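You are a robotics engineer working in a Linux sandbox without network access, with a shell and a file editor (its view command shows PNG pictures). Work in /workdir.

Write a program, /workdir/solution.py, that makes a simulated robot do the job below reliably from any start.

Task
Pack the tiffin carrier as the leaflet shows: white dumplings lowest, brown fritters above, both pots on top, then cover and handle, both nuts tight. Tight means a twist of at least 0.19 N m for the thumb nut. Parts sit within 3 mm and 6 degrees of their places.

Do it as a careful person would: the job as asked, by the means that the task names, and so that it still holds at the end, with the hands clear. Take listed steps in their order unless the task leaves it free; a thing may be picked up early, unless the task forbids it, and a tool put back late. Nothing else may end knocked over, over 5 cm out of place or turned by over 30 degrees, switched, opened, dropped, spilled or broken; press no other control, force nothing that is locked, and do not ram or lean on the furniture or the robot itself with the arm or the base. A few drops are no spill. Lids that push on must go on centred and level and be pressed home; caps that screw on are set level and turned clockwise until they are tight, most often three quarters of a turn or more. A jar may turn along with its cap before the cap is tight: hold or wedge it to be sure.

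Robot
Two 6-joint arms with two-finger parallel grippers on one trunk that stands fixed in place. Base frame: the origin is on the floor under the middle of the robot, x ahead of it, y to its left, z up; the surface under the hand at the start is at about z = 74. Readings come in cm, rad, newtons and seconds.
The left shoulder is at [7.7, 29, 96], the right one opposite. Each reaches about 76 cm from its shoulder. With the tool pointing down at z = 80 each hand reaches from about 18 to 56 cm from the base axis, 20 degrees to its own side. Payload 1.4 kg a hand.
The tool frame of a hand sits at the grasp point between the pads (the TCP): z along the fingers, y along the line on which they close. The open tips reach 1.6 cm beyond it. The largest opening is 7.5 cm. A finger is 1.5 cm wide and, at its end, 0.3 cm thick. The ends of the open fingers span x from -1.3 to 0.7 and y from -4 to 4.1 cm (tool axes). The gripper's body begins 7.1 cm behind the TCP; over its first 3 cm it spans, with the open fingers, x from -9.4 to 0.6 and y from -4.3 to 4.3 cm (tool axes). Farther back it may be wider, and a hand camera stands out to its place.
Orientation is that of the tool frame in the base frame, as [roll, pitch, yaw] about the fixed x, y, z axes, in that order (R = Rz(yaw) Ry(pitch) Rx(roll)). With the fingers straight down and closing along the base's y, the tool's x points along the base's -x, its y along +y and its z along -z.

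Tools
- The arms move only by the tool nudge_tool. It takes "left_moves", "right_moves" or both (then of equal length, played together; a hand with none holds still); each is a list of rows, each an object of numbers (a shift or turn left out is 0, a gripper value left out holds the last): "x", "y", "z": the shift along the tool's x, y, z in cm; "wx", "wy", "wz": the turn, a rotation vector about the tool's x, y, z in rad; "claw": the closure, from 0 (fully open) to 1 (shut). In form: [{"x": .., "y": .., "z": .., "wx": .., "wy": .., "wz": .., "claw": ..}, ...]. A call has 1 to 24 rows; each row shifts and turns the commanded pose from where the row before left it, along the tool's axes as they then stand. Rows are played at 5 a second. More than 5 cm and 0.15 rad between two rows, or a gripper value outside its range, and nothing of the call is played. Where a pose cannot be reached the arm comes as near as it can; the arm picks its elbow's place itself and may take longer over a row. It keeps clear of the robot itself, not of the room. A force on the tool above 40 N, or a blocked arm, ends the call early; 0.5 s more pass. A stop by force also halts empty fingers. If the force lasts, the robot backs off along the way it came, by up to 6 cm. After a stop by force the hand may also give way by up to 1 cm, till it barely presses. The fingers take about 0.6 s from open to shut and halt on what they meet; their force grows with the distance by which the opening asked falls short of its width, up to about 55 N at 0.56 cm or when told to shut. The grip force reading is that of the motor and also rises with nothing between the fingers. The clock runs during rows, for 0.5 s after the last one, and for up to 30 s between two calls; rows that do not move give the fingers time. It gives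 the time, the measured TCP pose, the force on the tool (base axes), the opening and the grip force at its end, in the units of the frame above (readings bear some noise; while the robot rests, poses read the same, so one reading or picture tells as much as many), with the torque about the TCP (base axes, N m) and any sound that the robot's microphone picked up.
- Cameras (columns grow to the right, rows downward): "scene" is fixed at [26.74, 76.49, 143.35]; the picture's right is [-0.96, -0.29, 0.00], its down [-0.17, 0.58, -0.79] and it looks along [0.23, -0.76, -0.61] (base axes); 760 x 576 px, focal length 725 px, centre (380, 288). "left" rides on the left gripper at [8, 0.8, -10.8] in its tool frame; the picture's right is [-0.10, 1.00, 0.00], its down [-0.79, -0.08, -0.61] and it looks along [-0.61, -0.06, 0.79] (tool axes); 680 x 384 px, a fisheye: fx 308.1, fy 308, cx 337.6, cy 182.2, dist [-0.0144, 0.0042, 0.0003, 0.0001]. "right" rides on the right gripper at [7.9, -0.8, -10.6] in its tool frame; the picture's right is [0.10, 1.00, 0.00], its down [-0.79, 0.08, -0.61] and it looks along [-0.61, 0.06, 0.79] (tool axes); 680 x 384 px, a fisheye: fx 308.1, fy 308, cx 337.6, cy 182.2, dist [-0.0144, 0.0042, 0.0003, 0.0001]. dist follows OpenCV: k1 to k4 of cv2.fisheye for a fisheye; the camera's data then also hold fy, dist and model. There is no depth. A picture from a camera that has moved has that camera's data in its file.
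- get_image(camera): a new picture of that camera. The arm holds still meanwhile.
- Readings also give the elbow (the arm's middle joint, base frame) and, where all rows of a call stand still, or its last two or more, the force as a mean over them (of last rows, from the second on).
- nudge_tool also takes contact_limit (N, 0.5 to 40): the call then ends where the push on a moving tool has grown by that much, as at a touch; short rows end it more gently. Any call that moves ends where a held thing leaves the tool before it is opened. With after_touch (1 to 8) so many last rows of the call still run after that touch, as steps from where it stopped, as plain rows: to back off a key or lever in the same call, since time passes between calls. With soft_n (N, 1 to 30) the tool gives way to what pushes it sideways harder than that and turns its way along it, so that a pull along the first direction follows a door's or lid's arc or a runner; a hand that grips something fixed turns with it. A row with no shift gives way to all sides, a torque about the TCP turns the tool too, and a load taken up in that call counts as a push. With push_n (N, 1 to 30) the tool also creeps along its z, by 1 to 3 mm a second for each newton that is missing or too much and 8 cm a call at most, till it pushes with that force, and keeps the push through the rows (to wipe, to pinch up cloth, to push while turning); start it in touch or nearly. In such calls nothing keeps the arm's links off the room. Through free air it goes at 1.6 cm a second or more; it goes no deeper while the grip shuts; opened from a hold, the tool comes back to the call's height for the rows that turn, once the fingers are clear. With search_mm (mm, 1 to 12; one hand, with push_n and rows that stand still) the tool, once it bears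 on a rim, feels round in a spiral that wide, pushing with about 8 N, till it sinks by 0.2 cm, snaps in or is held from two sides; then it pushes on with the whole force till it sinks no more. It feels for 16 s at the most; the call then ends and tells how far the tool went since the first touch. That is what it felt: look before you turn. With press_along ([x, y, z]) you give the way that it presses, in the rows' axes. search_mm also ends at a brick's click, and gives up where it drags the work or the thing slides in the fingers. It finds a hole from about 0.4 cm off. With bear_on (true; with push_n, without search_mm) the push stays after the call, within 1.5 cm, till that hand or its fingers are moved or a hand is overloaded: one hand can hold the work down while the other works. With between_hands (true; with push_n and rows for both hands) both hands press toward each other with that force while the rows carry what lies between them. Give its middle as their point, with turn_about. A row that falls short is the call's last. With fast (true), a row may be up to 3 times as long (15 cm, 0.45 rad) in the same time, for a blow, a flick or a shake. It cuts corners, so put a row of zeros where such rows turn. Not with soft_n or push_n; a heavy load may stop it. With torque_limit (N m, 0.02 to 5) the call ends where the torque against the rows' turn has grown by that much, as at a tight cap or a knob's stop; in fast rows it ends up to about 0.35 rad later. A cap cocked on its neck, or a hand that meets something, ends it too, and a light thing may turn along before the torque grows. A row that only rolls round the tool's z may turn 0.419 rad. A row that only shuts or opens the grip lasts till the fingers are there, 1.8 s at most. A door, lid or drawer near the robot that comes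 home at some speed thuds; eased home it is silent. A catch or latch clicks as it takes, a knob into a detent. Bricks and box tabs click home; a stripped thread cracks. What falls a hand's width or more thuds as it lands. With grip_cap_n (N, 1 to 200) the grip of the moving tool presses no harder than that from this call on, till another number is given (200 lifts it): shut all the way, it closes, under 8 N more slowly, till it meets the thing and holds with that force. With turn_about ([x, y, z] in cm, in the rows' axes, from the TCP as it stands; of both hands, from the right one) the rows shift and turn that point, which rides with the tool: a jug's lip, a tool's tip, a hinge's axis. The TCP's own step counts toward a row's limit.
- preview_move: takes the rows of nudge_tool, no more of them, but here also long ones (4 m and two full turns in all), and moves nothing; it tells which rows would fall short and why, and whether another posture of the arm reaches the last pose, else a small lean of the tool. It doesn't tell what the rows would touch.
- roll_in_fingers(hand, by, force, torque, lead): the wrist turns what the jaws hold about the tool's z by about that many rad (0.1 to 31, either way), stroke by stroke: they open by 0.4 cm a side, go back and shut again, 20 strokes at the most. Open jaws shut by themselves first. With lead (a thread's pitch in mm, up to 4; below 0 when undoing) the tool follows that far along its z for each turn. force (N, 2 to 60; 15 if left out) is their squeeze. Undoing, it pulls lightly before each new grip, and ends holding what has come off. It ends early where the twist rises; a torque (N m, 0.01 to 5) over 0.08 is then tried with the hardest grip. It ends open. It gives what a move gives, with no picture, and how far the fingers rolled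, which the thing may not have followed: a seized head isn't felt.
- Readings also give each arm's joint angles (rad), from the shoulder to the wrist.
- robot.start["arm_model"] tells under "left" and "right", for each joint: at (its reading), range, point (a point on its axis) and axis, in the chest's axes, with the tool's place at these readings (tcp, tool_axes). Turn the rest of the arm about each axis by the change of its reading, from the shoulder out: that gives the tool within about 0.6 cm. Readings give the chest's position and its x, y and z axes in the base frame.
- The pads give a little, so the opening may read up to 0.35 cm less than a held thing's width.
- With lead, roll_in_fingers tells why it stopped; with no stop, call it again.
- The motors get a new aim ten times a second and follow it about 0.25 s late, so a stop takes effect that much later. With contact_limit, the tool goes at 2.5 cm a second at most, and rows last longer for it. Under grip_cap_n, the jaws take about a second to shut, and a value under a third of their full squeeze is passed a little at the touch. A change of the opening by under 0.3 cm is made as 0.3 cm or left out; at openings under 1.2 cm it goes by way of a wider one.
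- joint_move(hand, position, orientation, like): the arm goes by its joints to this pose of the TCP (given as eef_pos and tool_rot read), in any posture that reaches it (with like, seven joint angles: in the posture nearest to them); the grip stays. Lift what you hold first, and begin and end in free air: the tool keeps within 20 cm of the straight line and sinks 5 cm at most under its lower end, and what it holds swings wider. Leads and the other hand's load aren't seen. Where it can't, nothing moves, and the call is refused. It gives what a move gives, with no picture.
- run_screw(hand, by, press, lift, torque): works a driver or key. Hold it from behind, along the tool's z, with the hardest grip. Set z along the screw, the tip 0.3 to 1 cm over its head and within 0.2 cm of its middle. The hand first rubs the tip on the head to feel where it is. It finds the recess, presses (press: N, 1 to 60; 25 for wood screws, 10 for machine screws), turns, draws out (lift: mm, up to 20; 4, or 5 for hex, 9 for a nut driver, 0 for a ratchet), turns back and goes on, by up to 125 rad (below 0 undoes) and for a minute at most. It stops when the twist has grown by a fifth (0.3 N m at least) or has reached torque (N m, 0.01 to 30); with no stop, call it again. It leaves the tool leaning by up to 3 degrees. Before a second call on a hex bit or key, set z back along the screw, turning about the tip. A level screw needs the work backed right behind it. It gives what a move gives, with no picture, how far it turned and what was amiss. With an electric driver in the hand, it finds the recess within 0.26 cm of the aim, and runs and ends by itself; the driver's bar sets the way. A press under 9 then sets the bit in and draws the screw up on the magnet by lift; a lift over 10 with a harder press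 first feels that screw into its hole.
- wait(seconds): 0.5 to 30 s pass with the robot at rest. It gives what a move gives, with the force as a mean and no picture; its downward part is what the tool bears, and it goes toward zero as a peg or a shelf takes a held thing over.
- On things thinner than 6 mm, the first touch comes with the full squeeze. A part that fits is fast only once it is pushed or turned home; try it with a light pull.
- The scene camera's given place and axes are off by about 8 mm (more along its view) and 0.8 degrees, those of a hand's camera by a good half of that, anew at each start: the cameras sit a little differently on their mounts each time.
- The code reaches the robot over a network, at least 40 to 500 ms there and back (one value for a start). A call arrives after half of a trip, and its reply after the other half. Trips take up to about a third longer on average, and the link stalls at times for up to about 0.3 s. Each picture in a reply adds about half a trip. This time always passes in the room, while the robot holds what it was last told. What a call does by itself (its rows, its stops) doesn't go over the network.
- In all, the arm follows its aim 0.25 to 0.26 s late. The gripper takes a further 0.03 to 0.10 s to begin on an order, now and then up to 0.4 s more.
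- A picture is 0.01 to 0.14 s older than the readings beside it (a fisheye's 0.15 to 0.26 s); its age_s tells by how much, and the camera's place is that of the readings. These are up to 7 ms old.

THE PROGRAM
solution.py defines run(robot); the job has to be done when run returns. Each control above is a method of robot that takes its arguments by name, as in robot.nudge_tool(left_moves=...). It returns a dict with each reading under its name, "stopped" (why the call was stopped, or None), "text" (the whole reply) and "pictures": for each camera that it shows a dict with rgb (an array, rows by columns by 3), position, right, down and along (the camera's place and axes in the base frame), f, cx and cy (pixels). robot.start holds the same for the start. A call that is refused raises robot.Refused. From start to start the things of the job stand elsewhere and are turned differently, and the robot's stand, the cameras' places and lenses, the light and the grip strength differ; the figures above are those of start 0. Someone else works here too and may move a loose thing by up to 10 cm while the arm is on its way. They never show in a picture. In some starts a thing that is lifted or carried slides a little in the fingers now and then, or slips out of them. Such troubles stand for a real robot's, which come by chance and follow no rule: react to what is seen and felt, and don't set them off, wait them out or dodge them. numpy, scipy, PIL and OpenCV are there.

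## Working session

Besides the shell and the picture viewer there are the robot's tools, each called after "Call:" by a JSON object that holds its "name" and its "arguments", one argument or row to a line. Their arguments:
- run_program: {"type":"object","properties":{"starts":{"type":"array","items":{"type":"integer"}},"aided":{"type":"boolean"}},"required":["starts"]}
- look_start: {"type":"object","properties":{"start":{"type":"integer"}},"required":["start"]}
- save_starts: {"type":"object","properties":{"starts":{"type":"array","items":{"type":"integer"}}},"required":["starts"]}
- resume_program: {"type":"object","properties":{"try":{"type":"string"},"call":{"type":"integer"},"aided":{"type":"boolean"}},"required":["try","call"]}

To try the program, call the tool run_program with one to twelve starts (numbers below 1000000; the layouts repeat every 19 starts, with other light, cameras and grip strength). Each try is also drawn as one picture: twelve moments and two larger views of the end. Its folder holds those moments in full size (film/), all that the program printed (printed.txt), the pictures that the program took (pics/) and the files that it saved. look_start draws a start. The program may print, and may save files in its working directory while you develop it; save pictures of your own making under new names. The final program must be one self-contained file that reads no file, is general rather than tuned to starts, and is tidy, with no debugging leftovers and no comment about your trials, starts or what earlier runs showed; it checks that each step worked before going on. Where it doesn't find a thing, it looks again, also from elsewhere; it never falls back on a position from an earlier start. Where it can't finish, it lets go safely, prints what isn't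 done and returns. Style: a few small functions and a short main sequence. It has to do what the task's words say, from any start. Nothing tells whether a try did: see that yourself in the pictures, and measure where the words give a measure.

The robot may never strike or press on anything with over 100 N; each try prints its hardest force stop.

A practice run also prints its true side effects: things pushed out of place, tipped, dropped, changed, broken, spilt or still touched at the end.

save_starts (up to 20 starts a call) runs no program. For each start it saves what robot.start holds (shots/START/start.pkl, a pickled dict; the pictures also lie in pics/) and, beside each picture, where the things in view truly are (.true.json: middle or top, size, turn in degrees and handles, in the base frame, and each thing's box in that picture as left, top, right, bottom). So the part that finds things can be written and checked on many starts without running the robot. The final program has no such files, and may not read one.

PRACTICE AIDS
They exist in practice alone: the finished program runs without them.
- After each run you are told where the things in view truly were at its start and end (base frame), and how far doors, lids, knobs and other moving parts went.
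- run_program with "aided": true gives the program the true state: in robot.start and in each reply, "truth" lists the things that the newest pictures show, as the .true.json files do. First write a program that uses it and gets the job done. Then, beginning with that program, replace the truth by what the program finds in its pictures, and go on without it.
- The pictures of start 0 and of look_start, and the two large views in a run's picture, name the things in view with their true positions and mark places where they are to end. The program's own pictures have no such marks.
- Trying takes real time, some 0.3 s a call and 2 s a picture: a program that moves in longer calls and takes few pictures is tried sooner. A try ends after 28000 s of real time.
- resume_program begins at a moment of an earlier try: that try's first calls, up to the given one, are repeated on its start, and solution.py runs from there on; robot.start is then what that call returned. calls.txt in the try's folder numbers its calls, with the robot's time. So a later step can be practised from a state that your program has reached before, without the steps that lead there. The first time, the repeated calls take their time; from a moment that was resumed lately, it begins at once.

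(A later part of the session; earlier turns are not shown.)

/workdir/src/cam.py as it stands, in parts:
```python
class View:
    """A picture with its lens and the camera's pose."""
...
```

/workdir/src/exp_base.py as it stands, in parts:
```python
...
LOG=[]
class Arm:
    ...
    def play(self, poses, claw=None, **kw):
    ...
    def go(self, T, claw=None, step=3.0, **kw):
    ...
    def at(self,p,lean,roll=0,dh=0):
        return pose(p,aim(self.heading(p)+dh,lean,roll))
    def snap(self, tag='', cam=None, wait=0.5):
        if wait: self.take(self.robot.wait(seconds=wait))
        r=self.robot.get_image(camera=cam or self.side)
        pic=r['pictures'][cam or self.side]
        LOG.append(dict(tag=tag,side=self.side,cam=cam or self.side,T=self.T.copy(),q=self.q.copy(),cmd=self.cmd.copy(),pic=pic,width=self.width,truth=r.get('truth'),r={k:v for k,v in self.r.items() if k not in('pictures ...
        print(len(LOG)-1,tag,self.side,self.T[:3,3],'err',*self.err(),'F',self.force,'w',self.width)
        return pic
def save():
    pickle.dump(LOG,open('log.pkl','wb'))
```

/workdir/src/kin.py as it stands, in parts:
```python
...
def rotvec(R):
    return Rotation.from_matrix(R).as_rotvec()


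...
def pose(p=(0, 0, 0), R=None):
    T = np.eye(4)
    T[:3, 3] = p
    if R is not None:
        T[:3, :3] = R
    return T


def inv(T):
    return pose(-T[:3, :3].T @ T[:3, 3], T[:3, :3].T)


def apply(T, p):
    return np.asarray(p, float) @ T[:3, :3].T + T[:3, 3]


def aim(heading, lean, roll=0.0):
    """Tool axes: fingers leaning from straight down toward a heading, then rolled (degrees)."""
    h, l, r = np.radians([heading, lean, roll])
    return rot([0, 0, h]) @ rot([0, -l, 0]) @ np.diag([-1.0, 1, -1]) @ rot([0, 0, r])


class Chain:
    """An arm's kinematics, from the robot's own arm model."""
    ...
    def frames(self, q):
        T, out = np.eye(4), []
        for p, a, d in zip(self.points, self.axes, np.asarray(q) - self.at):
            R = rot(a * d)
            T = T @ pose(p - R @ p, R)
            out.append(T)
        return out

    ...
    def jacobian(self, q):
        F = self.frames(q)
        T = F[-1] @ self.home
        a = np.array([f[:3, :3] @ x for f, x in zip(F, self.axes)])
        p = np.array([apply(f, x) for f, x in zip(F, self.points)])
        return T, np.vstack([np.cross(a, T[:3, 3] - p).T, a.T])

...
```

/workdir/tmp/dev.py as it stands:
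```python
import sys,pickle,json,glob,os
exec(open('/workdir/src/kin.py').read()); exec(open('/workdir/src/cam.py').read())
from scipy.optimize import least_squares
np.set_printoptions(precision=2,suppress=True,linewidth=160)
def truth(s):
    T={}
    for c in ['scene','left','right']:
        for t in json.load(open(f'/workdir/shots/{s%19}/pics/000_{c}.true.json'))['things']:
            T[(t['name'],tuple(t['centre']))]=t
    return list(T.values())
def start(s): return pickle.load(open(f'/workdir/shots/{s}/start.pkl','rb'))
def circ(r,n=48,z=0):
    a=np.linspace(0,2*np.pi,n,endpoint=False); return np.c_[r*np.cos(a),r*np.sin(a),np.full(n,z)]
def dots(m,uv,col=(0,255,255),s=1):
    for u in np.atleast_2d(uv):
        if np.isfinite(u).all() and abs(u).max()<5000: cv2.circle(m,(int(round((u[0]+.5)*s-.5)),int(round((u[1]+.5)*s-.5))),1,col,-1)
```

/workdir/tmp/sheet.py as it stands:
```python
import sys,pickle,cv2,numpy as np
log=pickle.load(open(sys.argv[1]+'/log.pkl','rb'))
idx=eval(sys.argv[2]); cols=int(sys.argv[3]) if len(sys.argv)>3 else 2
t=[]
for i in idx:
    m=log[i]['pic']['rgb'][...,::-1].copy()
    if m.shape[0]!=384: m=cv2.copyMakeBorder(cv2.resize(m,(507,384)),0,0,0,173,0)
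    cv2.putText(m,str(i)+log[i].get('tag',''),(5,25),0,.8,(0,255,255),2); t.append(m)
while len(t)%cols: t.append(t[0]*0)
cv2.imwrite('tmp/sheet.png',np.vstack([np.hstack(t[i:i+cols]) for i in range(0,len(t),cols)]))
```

```bash
cd /workdir; cat > tmp/ba3.py <<'E'
exec(open('tmp/dev.py').read())
for run,s in (('runs/004_start0',0),('runs/004_start3',3)):
  log=pickle.load(open(run+'/log.pkl','rb')); log=[l for l in log if l['cam']!='scene']
  T,A,sd,P=pickle.load(open(run+'/ba.pkl','rb'))
  for side in ('right','left'):
    C=Chain(start(s),side)
    idx=[i for i,l in enumerate(log) if l['side']==side and sd[i,:3].max()<0.45 and (not l['tag'] or l['tag']=='j2+1')]
    T0=[View(log[i]['pic']).T for i in idx]
    Y=[];Fs=[];W=[]
    for i,t0 in zip(idx,T0):
        q=log[i]['q']; Tt,J=C.jacobian(q); Fr=C.frames(q)
        # twist at camera in camera axes
        Jc=np.vstack([t0[:3,:3].T@(J[:3]+np.cross(J[3:].T,t0[:3,3]-Tt[:3,3]).T),t0[:3,:3].T@J[3:]])
        d=inv(t0)@T[i]; Y.append(np.r_[d[:3,3],rotvec(d[:3,:3])])
        pts=np.array([apply(f,p) for f,p in zip(Fr,C.points)]); ax=J[3:].T
        masses=[(0.5*(pts[1]+pts[2]),1.2,1),(0.5*(pts[2]+pts[3]),1.0,2),(pts[4],0.5,3),(apply(Tt,[-4,0,-12]),0.9,5)]
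        tau=np.array([sum(m*np.cross(p-pts[j],[0,0,-9.81])@ax[j]/100 for p,m,l in masses if l>=j) for j in range(6)])
        def tw(o,R):
            return np.block([[t0[:3,:3].T@R,t0[:3,:3].T@np.cross(R.T,t0[:3,3]-o).T],[np.zeros((3,3)),t0[:3,:3].T@R]])
        f=dict(off=Jc,mount=np.eye(6),grav=(Jc*tau)[:,1:],scale=Jc*(q-C.at),sin=np.c_[Jc*np.sin(q),Jc*np.cos(q)],sin2=np.c_[Jc*np.sin(2*q),Jc*np.cos(2*q)],base=tw(C.base,np.eye(3)),
             links=np.hstack([tw(pts[j],Fr[j][:3,:3]) for j in range(5)]))
        Fs.append(f)
        cov=np.linalg.inv(A[i])+np.diag([.05**2]*3+[.001**2]*3); W.append(np.linalg.cholesky(np.linalg.inv(cov)).T)
    print('==',s,side,len(idx))
    for keys in (['mount'],['off','mount'],['off','mount','grav'],['off','mount','base'],['off','mount','grav','base'],['off','mount','scale','base'],['off','mount','grav','scale','base'],['off','mount','grav','sin','base'],['off','mount','grav','sin2','base'],['off','mount','grav','links','base']):
        X=[np.hstack([f[k] for k in keys]) for f in Fs]
        XX=np.vstack([w@x for w,x in zip(W,X)]); yy=np.concatenate([w@y for w,y in zip(W,Y)])
        b=np.linalg.solve(XX.T@XX+1*np.eye(XX.shape[1]),XX.T@yy)
        r=np.array([y-x@b for x,y in zip(X,Y)])
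        print(keys,'chi',np.sqrt(((yy-XX@b)**2).sum()/(len(yy)-len(b))).round(2),'rms',r[:,:3].std(0),np.degrees(r[:,3:].std(0)))
        if keys==['off','mount','grav','base']: print('    off',np.degrees(b[:6]),'mount',b[6:9],np.degrees(b[9:12]),'grav',np.degrees(b[12:17]),'base',b[17:20],np.degrees(b[20:]))
E
python3 tmp/ba3.py
```

```text
== 0 right 31
['mount'] chi 11.89 rms [0.46 0.32 0.34] [0.97 1.3  1.21]
['off', 'mount'] chi 3.66 rms [0.41 0.32 0.23] [0.2  0.19 0.18]
['off', 'mount', 'grav'] chi 3.38 rms [0.4  0.28 0.23] [0.24 0.19 0.15]
['off', 'mount', 'base'] chi 1.44 rms [0.14 0.15 0.08] [0.16 0.16 0.11]
['off', 'mount', 'grav', 'base'] chi 1.33 rms [0.13 0.15 0.08] [0.16 0.17 0.08]
    off [ 0.02 -0.42  0.04  3.37  0.37  2.14] mount [-0.23  0.19 -1.32] [-0.41  0.22 -0.8 ] grav [ 0.04 -0.04  0.43  0.86  4.63] base [ 1.56 -0.01 -0.46] [0.06 0.17 0.02]
['off', 'mount', 'scale', 'base'] chi 1.24 rms [0.11 0.13 0.08] [0.14 0.16 0.09]
['off', 'mount', 'grav', 'scale', 'base'] chi 1.18 rms [0.12 0.13 0.08] [0.13 0.16 0.08]
['off', 'mount', 'grav', 'sin', 'base'] chi 1.21 rms [0.12 0.13 0.08] [0.13 0.16 0.08]
['off', 'mount', 'grav', 'sin2', 'base'] chi 1.25 rms [0.12 0.13 0.08] [0.14 0.16 0.08]
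['off', 'mount', 'grav', 'links', 'base'] chi 1.24 rms [0.11 0.14 0.07] [0.14 0.14 0.08]
== 0 left 26
['mount'] chi 5.15 rms [0.4  0.32 0.22] [0.64 0.49 0.45]
['off', 'mount'] chi 2.24 rms [0.39 0.38 0.2 ] [0.53 0.41 0.38]
['off', 'mount', 'grav'] chi 2.19 rms [0.38 0.36 0.2 ] [0.51 0.4  0.36]
['off', 'mount', 'base'] chi 1.54 rms [0.32 0.4  0.17] [0.54 0.38 0.36]
['off', 'mount', 'grav', 'base'] chi 1.36 rms [0.28 0.36 0.17] [0.52 0.33 0.33]
    off [-0.22 -0.08  0.16  0.51 -0.75 -2.68] mount [ 0.35  0.53 -0.85] [ 0.1   0.53 -0.26] grav [0.06 0.03 0.24 1.26 5.71] base [ 0.36 -0.37 -0.33] [ 0.35 -0.75  0.22]
['off', 'mount', 'scale', 'base'] chi 1.4 rms [0.29 0.36 0.17] [0.51 0.34 0.32]
['off', 'mount', 'grav', 'scale', 'base'] chi 1.36 rms [0.28 0.36 0.17] [0.51 0.32 0.34]
['off', 'mount', 'grav', 'sin', 'base'] chi 1.4 rms [0.28 0.36 0.17] [0.51 0.32 0.33]
['off', 'mount', 'grav', 'sin2', 'base'] chi 1.41 rms [0.28 0.36 0.17] [0.51 0.33 0.34]
['off', 'mount', 'grav', 'links', 'base'] chi 1.52 rms [0.28 0.36 0.17] [0.51 0.33 0.33]
== 3 right 37
['mount'] chi 15.23 rms [0.5  0.36 0.38] [1.14 1.14 1.53]
['off', 'mount'] chi 5.55 rms [0.29 0.36 0.18] [0.31 0.28 0.48]
['off', 'mount', 'grav'] chi 5.26 rms [0.26 0.27 0.19] [0.34 0.29 0.45]
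['off', 'mount', 'base'] chi 1.39 rms [0.06 0.08 0.04] [0.11 0.12 0.09]
['off', 'mount', 'grav', 'base'] chi 1.16 rms [0.06 0.07 0.04] [0.08 0.12 0.06]
    off [ 0.14 -0.15  0.89  3.6   1.04  3.09] mount [-0.08 -0.42  0.62] [-0.3   0.41 -1.04] grav [ 0.05 -0.02  0.43  1.09  3.06] base [ 1.66 -0.19 -0.83] [ 0.07 -1.94  0.14]
['off', 'mount', 'scale', 'base'] chi 1.13 rms [0.05 0.07 0.04] [0.08 0.11 0.06]
['off', 'mount', 'grav', 'scale', 'base'] chi 1.06 rms [0.06 0.07 0.05] [0.07 0.1  0.05]
['off', 'mount', 'grav', 'sin', 'base'] chi 1.07 rms [0.06 0.07 0.04] [0.07 0.1  0.05]
['off', 'mount', 'grav', 'sin2', 'base'] chi 1.1 rms [0.06 0.07 0.04] [0.07 0.11 0.05]
['off', 'mount', 'grav', 'links', 'base'] chi 1.14 rms [0.05 0.06 0.04] [0.07 0.11 0.06]
== 3 left 16
['mount'] chi 8.46 rms [0.51 0.66 0.22] [1.53 1.21 0.98]
['off', 'mount'] chi 2.71 rms [0.35 0.27 0.24] [0.26 0.36 0.35]
['off', 'mount', 'grav'] chi 2.59 rms [0.29 0.29 0.22] [0.3  0.32 0.31]
['off', 'mount', 'base'] chi 1.34 rms [0.23 0.16 0.15] [0.13 0.26 0.16]
['off', 'mount', 'grav', 'base'] chi 1.18 rms [0.2  0.18 0.14] [0.16 0.24 0.15]
    off [ 0.2  -0.66 -0.29 -0.75  1.86  0.72] mount [ 0.02 -0.14 -0.35] [-0.13 -0.53  0.19] grav [0.06 0.15 0.25 0.89 6.14] base [-0.39 -0.28 -0.49] [ 0.11 -1.57 -0.2 ]
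['off', 'mount', 'scale', 'base'] chi 1.19 rms [0.2  0.15 0.14] [0.13 0.22 0.15]
['off', 'mount', 'grav', 'scale', 'base'] chi 1.16 rms [0.2  0.16 0.14] [0.13 0.23 0.14]
['off', 'mount', 'grav', 'sin', 'base'] chi 1.09 rms [0.17 0.16 0.12] [0.14 0.2  0.12]
['off', 'mount', 'grav', 'sin2', 'base'] chi 1.16 rms [0.2  0.16 0.14] [0.13 0.22 0.14]
['off', 'mount', 'grav', 'links', 'base'] chi 1.35 rms [0.19 0.15 0.13] [0.13 0.22 0.15]
```

```bash
cd /workdir; cat >> tmp/ba3.py <<'E'
E
python3 - <<'E'
src=open('/workdir/tmp/ba3.py').read()
a=src.index("    for keys in (")
src=src[:a].replace("Y=[];Fs=[]","TAU=[];Y=[];Fs=[]").replace("Fs.append(f)","f['sign']=Jc*np.tanh(tau/0.02); f['g5']=(Jc*tau)[:,1:4]; Fs.append(f); TAU.append(tau)")+'''
    for keys in (['off','mount','base','grav'],['off','mount','base','g5','sign'],['off','mount','base','grav','sign'],['off','mount','base','g5']):
        X=[np.hstack([f[k] for k in keys]) for f in Fs]
        XX=np.vstack([w@x for w,x in zip(W,X)]); yy=np.concatenate([w@y for w,y in zip(W,Y)])
        b=np.linalg.solve(XX.T@XX+1*np.eye(XX.shape[1]),XX.T@yy)
        print(keys,'chi',np.sqrt(((yy-XX@b)**2).sum()/(len(yy)-len(b))).round(2),np.degrees(b[18:]))
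    if side=='right':
        rows=[]
        for x,y,f,w,tau in zip(X,Y,Fs,W,TAU):
            Jw=w@f['off']; dq=np.linalg.solve(Jw.T@Jw+np.diag(1/np.radians([.15,.1,.1,.3,1,1])**2),Jw.T@w@(y-x@b)); rows.append(np.r_[tau[4:],np.degrees(dq)])
        rows=np.array(rows); print('sd',rows[:,2:].std(0))
        o=np.argsort(rows[:,0]); print('j5',rows[o][:,[0,6]].T)
        o=np.argsort(rows[:,1]); print('j6',rows[o][:,[1,7]].T)
'''
import os; os.chdir('/workdir'); import sys
exec(src)
E
```

```text
== 0 right 31
['off', 'mount', 'base', 'grav'] chi 1.33 [ 0.04 -0.04  0.43  0.86  4.63]
['off', 'mount', 'base', 'g5', 'sign'] chi 1.32 [ 0.04 -0.02  0.42  0.   -0.21 -0.05  1.7   0.1   0.12]
['off', 'mount', 'base', 'grav', 'sign'] chi 1.32 [ 0.04 -0.02  0.41 -0.07  2.94  0.   -0.21 -0.06  1.71  0.1   0.05]
['off', 'mount', 'base', 'g5'] chi 1.39 [ 0.04 -0.02  0.36]
sd [0.07 0.03 0.04 0.08 0.13 0.12]
j5 [[-0.19 -0.16 -0.15 -0.15 -0.15 -0.12 -0.11 -0.11 -0.09 -0.08 -0.08 -0.07 -0.07 -0.05 -0.04 -0.03 -0.03 -0.01 -0.01 -0.01 -0.   -0.    0.01  0.01  0.02  0.03
   0.04  0.06  0.07  0.1   0.17]
 [ 0.02 -0.11  0.01  0.02 -0.19 -0.08 -0.1   0.06 -0.27  0.11 -0.13 -0.28  0.12  0.06  0.04 -0.17 -0.17 -0.16 -0.1   0.07  0.01 -0.05  0.1   0.07 -0.01  0.07
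   0.15  0.3   0.08  0.02  0.19]]
j6 [[-0.02 -0.02 -0.01 -0.01 -0.01 -0.01 -0.   -0.   -0.   -0.    0.    0.    0.    0.    0.    0.    0.    0.    0.    0.    0.    0.    0.    0.01  0.01  0.01
   0.02  0.02  0.02  0.02  0.03]
 [-0.    0.14 -0.08  0.08 -0.08 -0.01 -0.11 -0.05 -0.14 -0.06  0.06 -0.17  0.08 -0.16 -0.2   0.02 -0.13  0.2   0.15 -0.07  0.03 -0.11  0.11 -0.06  0.16  0.06
  -0.15  0.21  0.09  0.13  0.07]]
== 0 left 26
['off', 'mount', 'base', 'grav'] chi 1.36 [0.06 0.03 0.24 1.26 5.71]
['off', 'mount', 'base', 'g5', 'sign'] chi 1.38 [ 0.06  0.03  0.26  0.   -0.02  0.05  0.26  0.08  0.14]
['off', 'mount', 'base', 'grav', 'sign'] chi 1.38 [ 0.06  0.03  0.24  0.21 22.55  0.   -0.04  0.06  0.27  0.07 -0.44]
['off', 'mount', 'base', 'g5'] chi 1.43 [0.05 0.08 0.15]
== 3 right 37
['off', 'mount', 'base', 'grav'] chi 1.16 [ 0.05 -0.02  0.43  1.09  3.06]
['off', 'mount', 'base', 'g5', 'sign'] chi 1.13 [ 0.05 -0.01  0.41  0.   -0.07  0.38  1.82  0.12  0.08]
['off', 'mount', 'base', 'grav', 'sign'] chi 1.13 [ 0.05 -0.01  0.42  0.03  4.36  0.   -0.07  0.39  1.82  0.11 -0.03]
['off', 'mount', 'base', 'g5'] chi 1.26 [0.05 0.02 0.33]
sd [0.08 0.03 0.03 0.08 0.13 0.07]
j5 [[-0.19 -0.15 -0.15 -0.15 -0.14 -0.12 -0.12 -0.11 -0.1  -0.09 -0.08 -0.08 -0.08 -0.07 -0.07 -0.07 -0.05 -0.04 -0.03 -0.03 -0.02 -0.01 -0.01 -0.01 -0.   -0.
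   0.01  0.01  0.02  0.04  0.04  0.04  0.05  0.06  0.06  0.1   0.17]
 [-0.06 -0.05 -0.01 -0.04 -0.13 -0.01  0.03 -0.17  0.02 -0.22 -0.04 -0.17 -0.14  0.06 -0.17 -0.11  0.11 -0.04 -0.15 -0.15 -0.03 -0.08 -0.11  0.03  0.08 -0.03
   0.09  0.23  0.14  0.03  0.11  0.06  0.12  0.36  0.07  0.04  0.31]]
j6 [[-0.02 -0.02 -0.01 -0.01 -0.01 -0.01 -0.01 -0.   -0.   -0.   -0.   -0.   -0.    0.    0.    0.    0.    0.    0.    0.    0.    0.    0.    0.    0.    0.
   0.    0.    0.01  0.01  0.01  0.02  0.02  0.02  0.02  0.02  0.03]
 [ 0.04  0.1   0.15 -0.01 -0.02  0.01  0.03 -0.08  0.11 -0.06 -0.02 -0.   -0.08 -0.02  0.04  0.09 -0.14  0.05 -0.12 -0.01 -0.09 -0.04 -0.05 -0.02 -0.03 -0.02
  -0.04 -0.11  0.05  0.05  0.05 -0.    0.09  0.13  0.04  0.09  0.04]]
== 3 left 16
['off', 'mount', 'base', 'grav'] chi 1.18 [0.06 0.15 0.25 0.89 6.14]
['off', 'mount', 'base', 'g5', 'sign'] chi 1.22 [ 0.06  0.16  0.23  0.   -0.32 -0.18 -0.37  0.04  0.16]
['off', 'mount', 'base', 'grav', 'sign'] chi 1.23 [  0.06   0.15   0.28   1.38 -13.65   0.    -0.32  -0.13  -0.4   -0.02   0.5 ]
['off', 'mount', 'base', 'g5'] chi 1.23 [0.06 0.18 0.2 ]
```

```bash
cd /workdir; cat > src/e3.py <<'E'
def run(robot):
    import io,sys,os
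    print(os.getcwd(), os.path.exists('/workdir/shots/0/start.pkl'))
    so=sys.stdout; sys.stdout=open('out.txt','w')
    L,R=Arm(robot,'left'),Arm(robot,'right')
    for A,B,sg in ((R,L,-1),(L,R,1)):
        B.go(B.at([25,-sg*45,100],0))
        for p,lean,roll,dh in [([27,32,100],0,0,0),([27,8,100],0,0,0),([42,32,100],12,0,0),([52,32,100],25,0,0),([42,8,100],15,0,0),
              ([50,10,98],30,0,-sg*10),([52,0,97],45,0,0),([55,5,97],60,0,sg*25),([50,5,97],40,0,-sg*30),([50,10,98],30,90,0),([50,10,98],30,-90,0),([55,0,97],55,60,0),([55,0,97],55,-60,0)]:
            A.go(A.at([p[0],sg*p[1]-5,p[2]],lean,roll,dh)); A.snap('s')
    # fingers seen by the other hand
    R.go(pose([40,-14,96],aim(90,50,0)))
    for T in (pose([41,-3,92],aim(0,20,0)),pose([41,-3,92],aim(-45,20,0)),pose([41,-3,92],aim(-90,20,0))):
        L.go(T); L.play([L.cmd]*3,claw=0); R.snap('f'); LOG[-1]['other']=L.T.copy()
    L.go(pose([41,-3,92],aim(0,20,0)),claw=1); R.snap('f'); LOG[-1]['other']=L.T.copy()
    save(); sys.stdout.close(); sys.stdout=so
E
cat src/kin.py src/exp_base.py src/e3.py > solution.py
```

```text
(no output)
```

Call:
{"name": "run_program", "arguments": {
  "starts": [0,3,1]
}}

```text
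start 0: the program ran to its end; ended at 145 s after 98 calls; force stops 0; side effects: none; picture: runs/005_start0/film.png
truly, at the start (base frame, cm): tiffin carrier middle [65.3, -10.2, 82.5], turned -83.0 degrees; four-well tier middle [70.2, 28.3, 77.4], turned -128.0 degrees; rice dumpling middle [50.7, 2.0, 76.4], turned 171.0 degrees; rice dumpling middle [48.7, -6.4, 76.4], turned -90.0 degrees; rice dumpling middle [51.7, -13.1, 76.4], turned 3.0 degrees; rice dumpling middle [48.7, -19.2, 76.4], turned -90.0 degrees; four-well tier middle [46.2, 24.5, 77.5], turned -86.0 degrees; unniyappam fritter middle [39.7, 1.5, 76.4], turned 55.0 degrees; unniyappam fritter middle [42.3, -6.4, 76.4], turned -90.0 degrees; unniyappam fritter middle [42.3, -12.8, 76.4], turned -90.0 degrees; unniyappam fritter middle [39.7, -18.2, 76.4], turned 85.0 degrees; two-well tier middle [67.1, -50.5, 77.5], turned -131.0 degrees; chutney pot middle [68.8, 9.4, 77.0], turned -74.0 degrees; chutney pot middle [58.3, 5.4, 76.5], turned -28.0 degrees; carrier cover middle [42.8, -45.3, 76.4], turned 105.0 degrees; carrying handle middle [60.1, -30.3, 78.0], turned 0.0 degrees
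truly, at the end (base frame, cm): tiffin carrier middle [65.3, -10.2, 82.5], turned -83.0 degrees; four-well tier middle [70.2, 28.3, 77.4], turned -128.0 degrees; rice dumpling middle [50.7, 2.0, 76.4], turned 171.0 degrees; rice dumpling middle [48.7, -6.4, 76.4], turned -90.0 degrees; rice dumpling middle [51.7, -13.1, 76.4], turned 3.0 degrees; rice dumpling middle [48.7, -19.2, 76.4], turned -90.0 degrees; four-well tier middle [46.2, 24.5, 77.5], turned -86.0 degrees; unniyappam fritter middle [39.7, 1.5, 76.4], turned 55.0 degrees; unniyappam fritter middle [42.3, -6.4, 76.4], turned -90.0 degrees; unniyappam fritter middle [42.3, -12.8, 76.4], turned -90.0 degrees; unniyappam fritter middle [39.7, -18.2, 76.4], turned 85.0 degrees; two-well tier middle [67.1, -50.5, 77.5], turned -131.0 degrees; chutney pot middle [68.8, 9.4, 77.0], turned -74.0 degrees; chutney pot middle [58.3, 5.4, 76.5], turned -28.0 degrees; carrier cover middle [42.8, -45.3, 76.4], turned 105.0 degrees; carrying handle middle [60.1, -30.3, 78.0], turned 0.0 degrees
/workdir/runs/005_start0 True

start 3: the program ran to its end; ended at 140 s after 98 calls; force stops 0; side effects: none; picture: runs/005_start3/film.png
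truly, at the start (base frame, cm): tiffin carrier middle [51.1, -13.9, 82.5], turned -92.0 degrees; four-well tier middle [53.1, 23.3, 77.5], turned -50.0 degrees; rice dumpling middle [31.9, 1.3, 75.7], turned 169.0 degrees; rice dumpling middle [31.8, -11.1, 76.4], turned -104.0 degrees; rice dumpling middle [33.7, -17.7, 76.4], turned -90.0 degrees; rice dumpling middle [32.1, -26.4, 76.4], turned 148.0 degrees; four-well tier middle [28.0, 27.8, 77.5], turned -147.0 degrees; unniyappam fritter middle [26.0, -3.1, 76.4], turned -63.0 degrees; unniyappam fritter middle [24.3, -11.1, 76.4], turned -54.0 degrees; unniyappam fritter middle [25.2, -20.4, 76.4], turned -144.0 degrees; unniyappam fritter middle [24.8, -30.5, 75.6], turned -20.0 degrees; two-well tier middle [47.3, -51.5, 77.5], turned -92.0 degrees; chutney pot middle [35.0, 12.2, 77.0], turned -73.0 degrees; chutney pot middle [38.9, 4.1, 77.0], turned 168.0 degrees; carrier cover middle [31.0, -50.9, 76.4], turned -92.0 degrees; carrying handle middle [44.7, -36.2, 78.0], turned -2.0 degrees
truly, at the end (base frame, cm): tiffin carrier middle [51.6, -14.4, 82.5], turned -96.0 degrees; four-well tier middle [53.1, 23.3, 77.5], turned -50.0 degrees; rice dumpling middle [31.9, 1.3, 75.7], turned 169.0 degrees; rice dumpling middle [31.8, -11.1, 76.4], turned -104.0 degrees; rice dumpling middle [33.7, -17.7, 76.4], turned -90.0 degrees; rice dumpling middle [32.1, -26.4, 76.4], turned 148.0 degrees; four-well tier middle [28.0, 27.8, 77.5], turned -147.0 degrees; unniyappam fritter middle [26.0, -3.1, 76.4], turned -63.0 degrees; unniyappam fritter middle [24.3, -11.1, 76.4], turned -54.0 degrees; unniyappam fritter middle [25.2, -20.4, 76.4], turned -144.0 degrees; two-well tier middle [47.3, -51.5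, 77.5], turned -92.0 degrees; chutney pot middle [35.0, 12.2, 77.0], turned -73.0 degrees; chutney pot middle [38.9, 4.1, 77.0], turned 168.0 degrees; carrier cover middle [31.0, -50.9, 76.4], turned -92.0 degrees; carrying handle middle [44.7, -36.2, 78.0], turned -2.0 degrees; thumb nut middle [32.1, 6.3, 76.0], turned -89.0 degrees
/workdir/runs/005_start3 True

start 1: the program ran to its end; ended at 141 s after 98 calls; force stops 0; side effects: none; picture: runs/005_start1/film.png
truly, at the start (base frame, cm): tiffin carrier middle [63.5, -18.2, 82.5], turned -73.0 degrees; four-well tier middle [65.8, 28.8, 77.5], turned 106.0 degrees; rice dumpling middle [49.0, -4.5, 76.4], turned -93.0 degrees; rice dumpling middle [48.7, -10.9, 76.4], turned -93.0 degrees; rice dumpling middle [48.3, -17.3, 76.4], turned -93.0 degrees; rice dumpling middle [46.9, -24.7, 76.4], turned 148.0 degrees; four-well tier middle [44.5, 30.4, 77.5], turned 99.0 degrees; unniyappam fritter middle [40.4, -4.8, 76.4], turned 90.0 degrees; unniyappam fritter middle [42.3, -10.6, 76.4], turned -93.0 degrees; unniyappam fritter middle [41.9, -17.0, 76.4], turned -93.0 degrees; unniyappam fritter middle [41.6, -23.4, 76.4], turned -93.0 degrees; two-well tier middle [66.8, -52.1, 77.5], turned -170.0 degrees; chutney pot middle [70.8, 13.1, 77.0], turned 98.0 degrees; chutney pot middle [62.9, 10.0, 77.0], turned -26.0 degrees; carrier cover middle [42.4, -58.9, 76.4], turned -4.0 degrees; carrying handle middle [51.9, -34.6, 78.0], turned -4.0 degrees
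truly, at the end (base frame, cm): tiffin carrier middle [63.5, -18.2, 82.5], turned -73.0 degrees; four-well tier middle [65.8, 28.8, 77.5], turned 106.0 degrees; rice dumpling middle [49.0, -4.5, 76.4], turned -93.0 degrees; rice dumpling middle [48.7, -10.9, 76.4], turned -93.0 degrees; rice dumpling middle [48.3, -17.3, 76.4], turned -93.0 degrees; four-well tier middle [44.5, 30.4, 77.5], turned 99.0 degrees; unniyappam fritter middle [40.4, -4.8, 76.4], turned 90.0 degrees; unniyappam fritter middle [42.3, -10.6, 76.4], turned -93.0 degrees; unniyappam fritter middle [41.9, -17.0, 76.4], turned -93.0 degrees; two-well tier middle [66.8, -52.1, 77.5], turned -170.0 degrees; chutney pot middle [70.8, 13.1, 77.0], turned 98.0 degrees; chutney pot middle [62.9, 10.0, 77.0], turned -26.0 degrees; carrier cover middle [42.4, -58.9, 76.4], turned -4.0 degrees; carrying handle middle [51.9, -34.6, 78.0], turned -4.0 degrees; thumb nut middle [55.9, 14.3, 76.0], turned -3.0 degrees; thumb nut middle [51.0, 16.0, 76.0], turned -178.0 degrees
/workdir/runs/005_start1 True
```

```bash
cd /workdir; grep -c . runs/005_start*/out.txt; grep -h 'unreach\|STOP' runs/005_start*/out.txt; python3 tmp/sheet.py runs/005_start0 "range(26,30)"
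```

```text
runs/005_start0/out.txt:30
runs/005_start1/out.txt:30
runs/005_start3/out.txt:30
```

View /workdir/tmp/sheet.png

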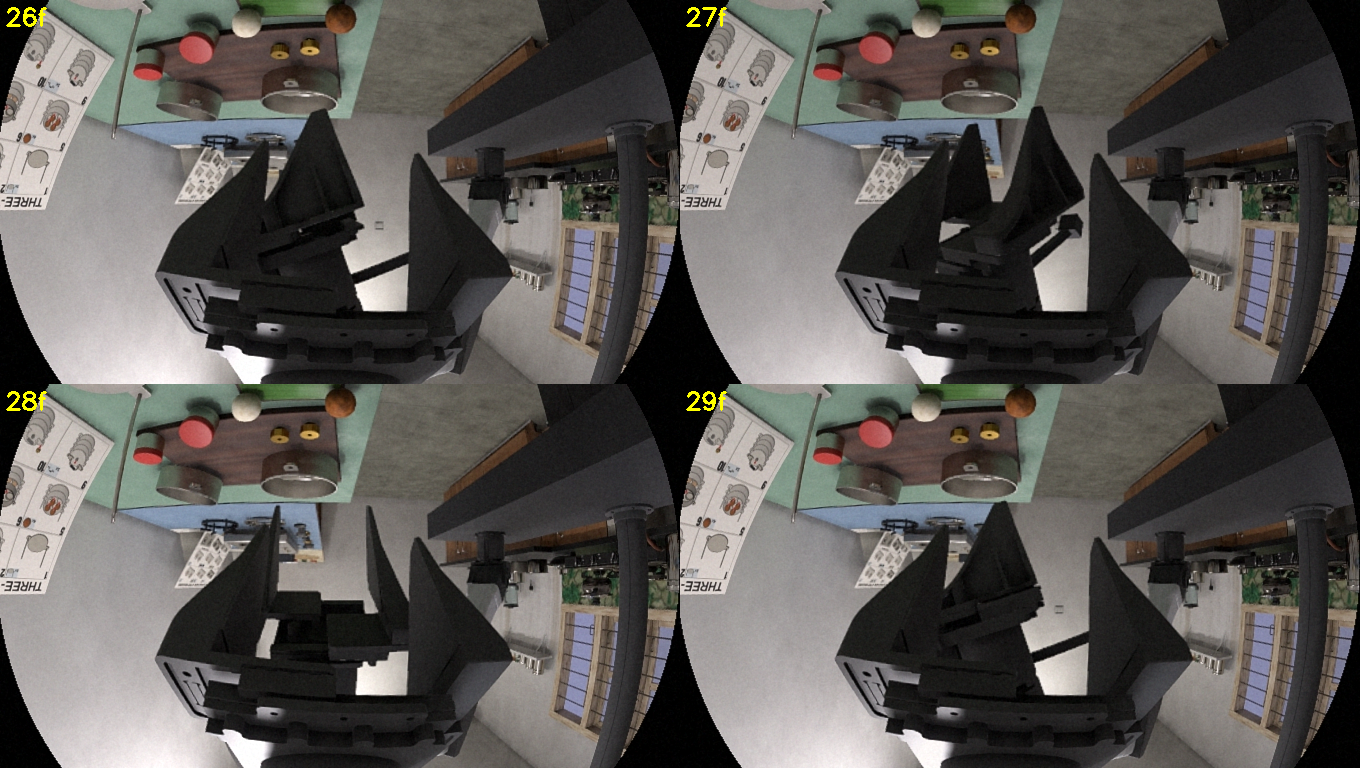

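```bash
cd /workdir; cat > src/a_geometry.py <<'E'
"""Packs the three-tier tiffin carrier. Lengths are in cm, in the robot's base frame."""
import cv2
import numpy as np
from scipy.spatial.transform import Rotation

UP = np.array([0.0, 0.0, 1.0])


# ---------------------------------------------------------------- geometry

def rot(v):
    return cv2.Rodrigues(np.asarray(v, float))[0]


def rotvec(R):
    return Rotation.from_matrix(R).as_rotvec()


def norm(v):
    return np.linalg.norm(v, axis=-1)


def unit(v):
    return np.asarray(v, float) / (norm(v)[..., None] + 1e-12)


def pose(p=(0, 0, 0), R=np.eye(3)):
    T = np.eye(4)
    T[:3, :3], T[:3, 3] = R, p
    return T


def inv(T):
    return pose(-T[:3, :3].T @ T[:3, 3], T[:3, :3].T)


def apply(T, p):
    return np.asarray(p, float) @ T[:3, :3].T + T[:3, 3]


def step(x):
    """The pose that a shift and a rotation vector stand for."""
    return pose(x[:3], rot(x[3:]))


def twist(T):
    return np.r_[T[:3, 3], rotvec(T[:3, :3])]


def moved(T, shift):
    return pose(shift) @ T


def squared_up(M):
    u, _, vt = np.linalg.svd(M)
    return u @ vt


def yawed(degrees):
    return rot(UP * np.radians(degrees))


def toward(degrees):
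    return yawed(degrees)[:, 0]


def bearing(v):
    return np.degrees(np.arctan2(v[1], v[0]))


def wrap(degrees, period=360):
    return (degrees + period / 2) % period - period / 2


def tilt(T):
    return np.degrees(np.arccos(np.clip(T[2, 2], -1, 1)))


def aim(heading, lean, roll=0.0):
    """Tool axes: the fingers lean from straight down toward a heading and are then rolled."""
    return yawed(heading) @ rot([0, -np.radians(lean), 0]) @ np.diag([-1.0, 1, -1]) @ yawed(roll)


class Chain:
    """An arm's kinematics, with the errors that lie between its motors and its hand."""

    JOINTS = [0, 1, 3, 4, 5, 6]
    FLEX = np.radians([0.04, 0.04, 0.04, 0.4, 0.4, 0.4])    # per N m
    PLAY = np.radians(0.1)

    def __init__(self, start, side):
        model = start["arm_model"][side]
        chest = pose(start["chest position"], squared_up(np.array(start["chest axes"]).T))
        self.at = np.array(model["at"])[self.JOINTS]
        self.limits = np.array(model["range"])[self.JOINTS]
        self.points = apply(chest, np.array(model["point"])[self.JOINTS])
        self.axes = unit(np.array(model["axis"])[self.JOINTS] @ chest[:3, :3].T)
        self.home = chest @ pose(model["tcp"], squared_up(np.array(model["tool_axes"]).T))
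        self.base = self.points[0]
        self.camera = inv(read_pose(start, side)) @ camera_pose(start["pictures"][side])
        self.errors = np.zeros(15)      # joint offsets, shift of the base, camera mount
        self.tip = np.zeros(3)          # where the true grasp point lies in the tool frame

    def links(self, q):
        """The tool's pose, and a point on each joint's axis and its direction."""
        R, t, points, axes = np.eye(3), np.zeros(3), [], []
        for p, a, angle in zip(self.points, self.axes, q - self.at):
            points.append(R @ p + t)
            axes.append(R @ a)
            R = R @ rot(a * angle)
            t = points[-1] - R @ p
        return pose(t, R) @ self.home, np.array(points), np.array(axes)

    def fk(self, q):
        return self.links(q)[0]

    def ik(self, T, q=None):
        """The motor angles at which the tool reads T, or None."""
        if q is None:
            swing = np.radians(bearing(T[:3, 3] - self.base)) * self.axes[0][2]
            q = np.array([swing, 0.7, 1.2, 0.5, 1.57, 0.0])
        weight = np.array([1, 1, 1, 20, 20, 20.0])
        for _ in range(30):
            now, points, axes = self.links(q)
            miss = weight * np.r_[T[:3, 3] - now[:3, 3], rotvec(T[:3, :3] @ now[:3, :3].T)]
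            if np.abs(miss).max() < 0.003:
                return q
            J = np.c_[np.cross(axes, now[:3, 3] - points), axes].T * weight[:, None]
            change = np.linalg.solve(J.T @ J + 0.05 * np.eye(6), J.T @ miss)
            q = np.clip(q + change / max(1, np.abs(change).max() / 0.5), *self.limits.T)
        return None

    def sag(self, q, load=None):
        """How far weight bends each joint; load is a mass and its place in the tool frame."""
        T, points, axes = self.links(q)
        masses = [(1.2, points[1:3].mean(0), 1), (1.0, points[2:4].mean(0), 2), (0.5, points[4], 3),
                  (0.9, apply(T, [-4, 0, -12]), 5)]
        if load:
            masses.append((load[0], apply(T, load[1]), 5))
        torque = sum(-0.0981 * m * np.cross(p - points, UP) * (np.arange(6) <= last)[:, None]
                     for m, p, last in masses)
        torque = (torque * axes).sum(1)
        return self.FLEX * torque + self.PLAY * np.tanh(torque / 0.02)

    def flange(self, bent):
        return moved(self.fk(bent + self.errors[:6]), self.errors[6:9])

    def hand(self, bent):
        """The true pose of the grasp point at these link angles."""
        return self.flange(bent) @ pose(self.tip)

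    def eye(self, bent):
        """The true pose of the hand's camera, and how it follows the joints and the errors."""
        T, points, axes = self.links(bent + self.errors[:6])
        T = T @ self.camera @ step(self.errors[9:])
        R = T[:3, :3]
        joints = np.c_[np.cross(axes, T[:3, 3] - points) @ R, axes @ R].T
        return moved(T, self.errors[6:9]), np.c_[joints, np.r_[R.T, np.zeros((3, 3))], np.eye(6)]

    def motors(self, T, load=None, near=None):
        """The motor angles that bring the true grasp point to T, or None."""
        q = self.ik(moved(T @ pose(-self.tip), -self.errors[6:9]),
                    None if near is None else near + self.errors[:6])
        if q is None:
            return None
        q = q - self.errors[:6]
        q = q - self.sag(q, load)
        return q if np.all((q > self.limits[:, 0]) & (q < self.limits[:, 1])) else None


def read_pose(reply, side):
    return pose(reply[side + "_eef_pos"], Rotation.from_euler("xyz", reply[side + "_tool_rot"]).as_matrix())


def camera_pose(picture):
    return pose(picture["position"], squared_up(np.array([picture[k] for k in ("right", "down", "along")]).T))


class View:
    """A picture of a hand's fisheye camera, and where it was taken from."""

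    def __init__(self, picture, chain, bent, opening):
        self.rgb, self.chain, self.bent, self.opening = picture["rgb"], chain, bent, opening
        self.f, self.centre, self.k = picture["f"], np.array([picture["cx"], picture["cy"]]), picture["dist"]
        self.slack = np.zeros(6)
        self.update()

    def update(self):
        self.T, self.jacobian = self.chain.eye(self.bent + self.slack)
        self.hand = self.chain.hand(self.bent + self.slack)

    def bend(self, angle):
        k, s = self.k, angle * angle
        return angle * (1 + s * (k[0] + s * (k[1] + s * (k[2] + s * k[3]))))

    def lens(self, p):
        r = np.hypot(p[..., 0], p[..., 1]) + 1e-9
        return self.centre + p[..., :2] * (self.f * self.bend(np.arctan2(r, p[..., 2])) / r)[..., None]

    def pixel(self, p):
        return self.lens(apply(inv(self.T), p))

    def ray(self, pixel):
        d = (np.asarray(pixel, float) - self.centre) / self.f
        r = norm(d) + 1e-9
        angle = r
        for _ in range(4):
            angle = angle + r - self.bend(angle)
        d = np.concatenate([d * (np.sin(angle) / r)[..., None], np.cos(angle)[..., None]], -1)
        return d @ self.T[:3, :3].T

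    def on_level(self, pixel, z):
        d = self.ray(pixel)
        return self.T[:3, 3] + d * ((z - self.T[2, 3]) / d[..., 2])[..., None]
E
cat > tmp/dev.py <<'E'
import sys,pickle,json,glob,os,time
for _f in sorted(glob.glob('/workdir/src/[a-y]_*.py')): exec(compile(open(_f).read(),_f,'exec'))
from scipy.optimize import least_squares
np.set_printoptions(precision=2,suppress=True,linewidth=160)
def truth(s):
    T={}
    for c in ['scene','left','right']:
        for t in json.load(open(f'/workdir/shots/{s%19}/pics/000_{c}.true.json'))['things']:
            T[(t['name'],tuple(t['centre']))]=t
    return list(T.values())
def start(s): return pickle.load(open(f'/workdir/shots/{s}/start.pkl','rb'))
def circ(r,n=48,z=0):
    a=np.linspace(0,2*np.pi,n,endpoint=False); return np.c_[r*np.cos(a),r*np.sin(a),np.full(n,z)]
def dots(m,uv,col=(0,255,255),s=1,o=(0,0),r=0):
    for u in np.atleast_2d(uv):
        if np.isfinite(u).all() and abs(u).max()<5000: cv2.circle(m,(int(round((u[0]-o[0]+.5)*s-.5)),int(round((u[1]-o[1]+.5)*s-.5))),r,col,-1)
def sheet(t,cols,name='tmp/sheet.png'):
    h=max(a.shape[0] for a in t); w=max(a.shape[1] for a in t)
    t=[cv2.copyMakeBorder(a if a.ndim==3 else cv2.cvtColor(a,cv2.COLOR_GRAY2BGR),0,h-a.shape[0],0,w-a.shape[1],0) for a in t]
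    while len(t)%cols: t.append(t[0]*0)
    cv2.imwrite('/workdir/'+name,np.vstack([np.hstack(t[i:i+cols]) for i in range(0,len(t),cols)]))
def label(m,s): cv2.putText(m,str(s),(4,16),0,.55,(0,255,255),1); return m
def oldviews(run,s,chains=None):
    log=pickle.load(open(run+'/log.pkl','rb')); st=start(s)
    chains=chains or {k:Chain(st,k) for k in('left','right')}; V=[]; last={}
    for l in log:
        if l['cam']=='scene': continue
        c=chains[l['side']]; q=c.ik(l['T'],l['q']); q=l['q'] if q is None else q
        b=q+c.sag(q); b[0]-=np.clip(q[0]-last.get(l['side'],c.at[0]),-c.PLAY,c.PLAY); last[l['side']]=q[0]
        v=View(l['pic'],c,b,l['width']); v.log=l; V.append(v)
    return chains,V
E
cat > tmp/t4.py <<'E'
exec(open('tmp/dev.py').read())
ch,V=oldviews('runs/005_start0',0)
def crop(v,x0,y0,w,h,s,g=0.55):
    m=(255*(v.rgb[y0:y0+h,x0:x0+w,::-1]/255.)**g).astype(np.uint8)
    return cv2.resize(m,None,fx=s,fy=s,interpolation=cv2.INTER_CUBIC)
a=crop(V[7],140,120,390,264,3)
v=V[7]; v.T=v.chain.camera
for sg in(1,-1):
    for x in (-1.3,0,0.7): dots(a,v.pixel([[x,sg*3.75,z] for z in np.arange(1.6,-7.2,-.5)]),(0,255,255) if x==0 else (0,0,255),3,(140,120),1)
b=np.hstack([crop(V[26],250,100,130,190,3),crop(V[27],250,100,160,190,3)[:,:390],crop(V[28],260,110,150,190,3)[:,:390]])
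cv2.imwrite('tmp/sheet.png',np.vstack([a,b]))
E
python3 tmp/t4.py
```

```text
(no output)
```

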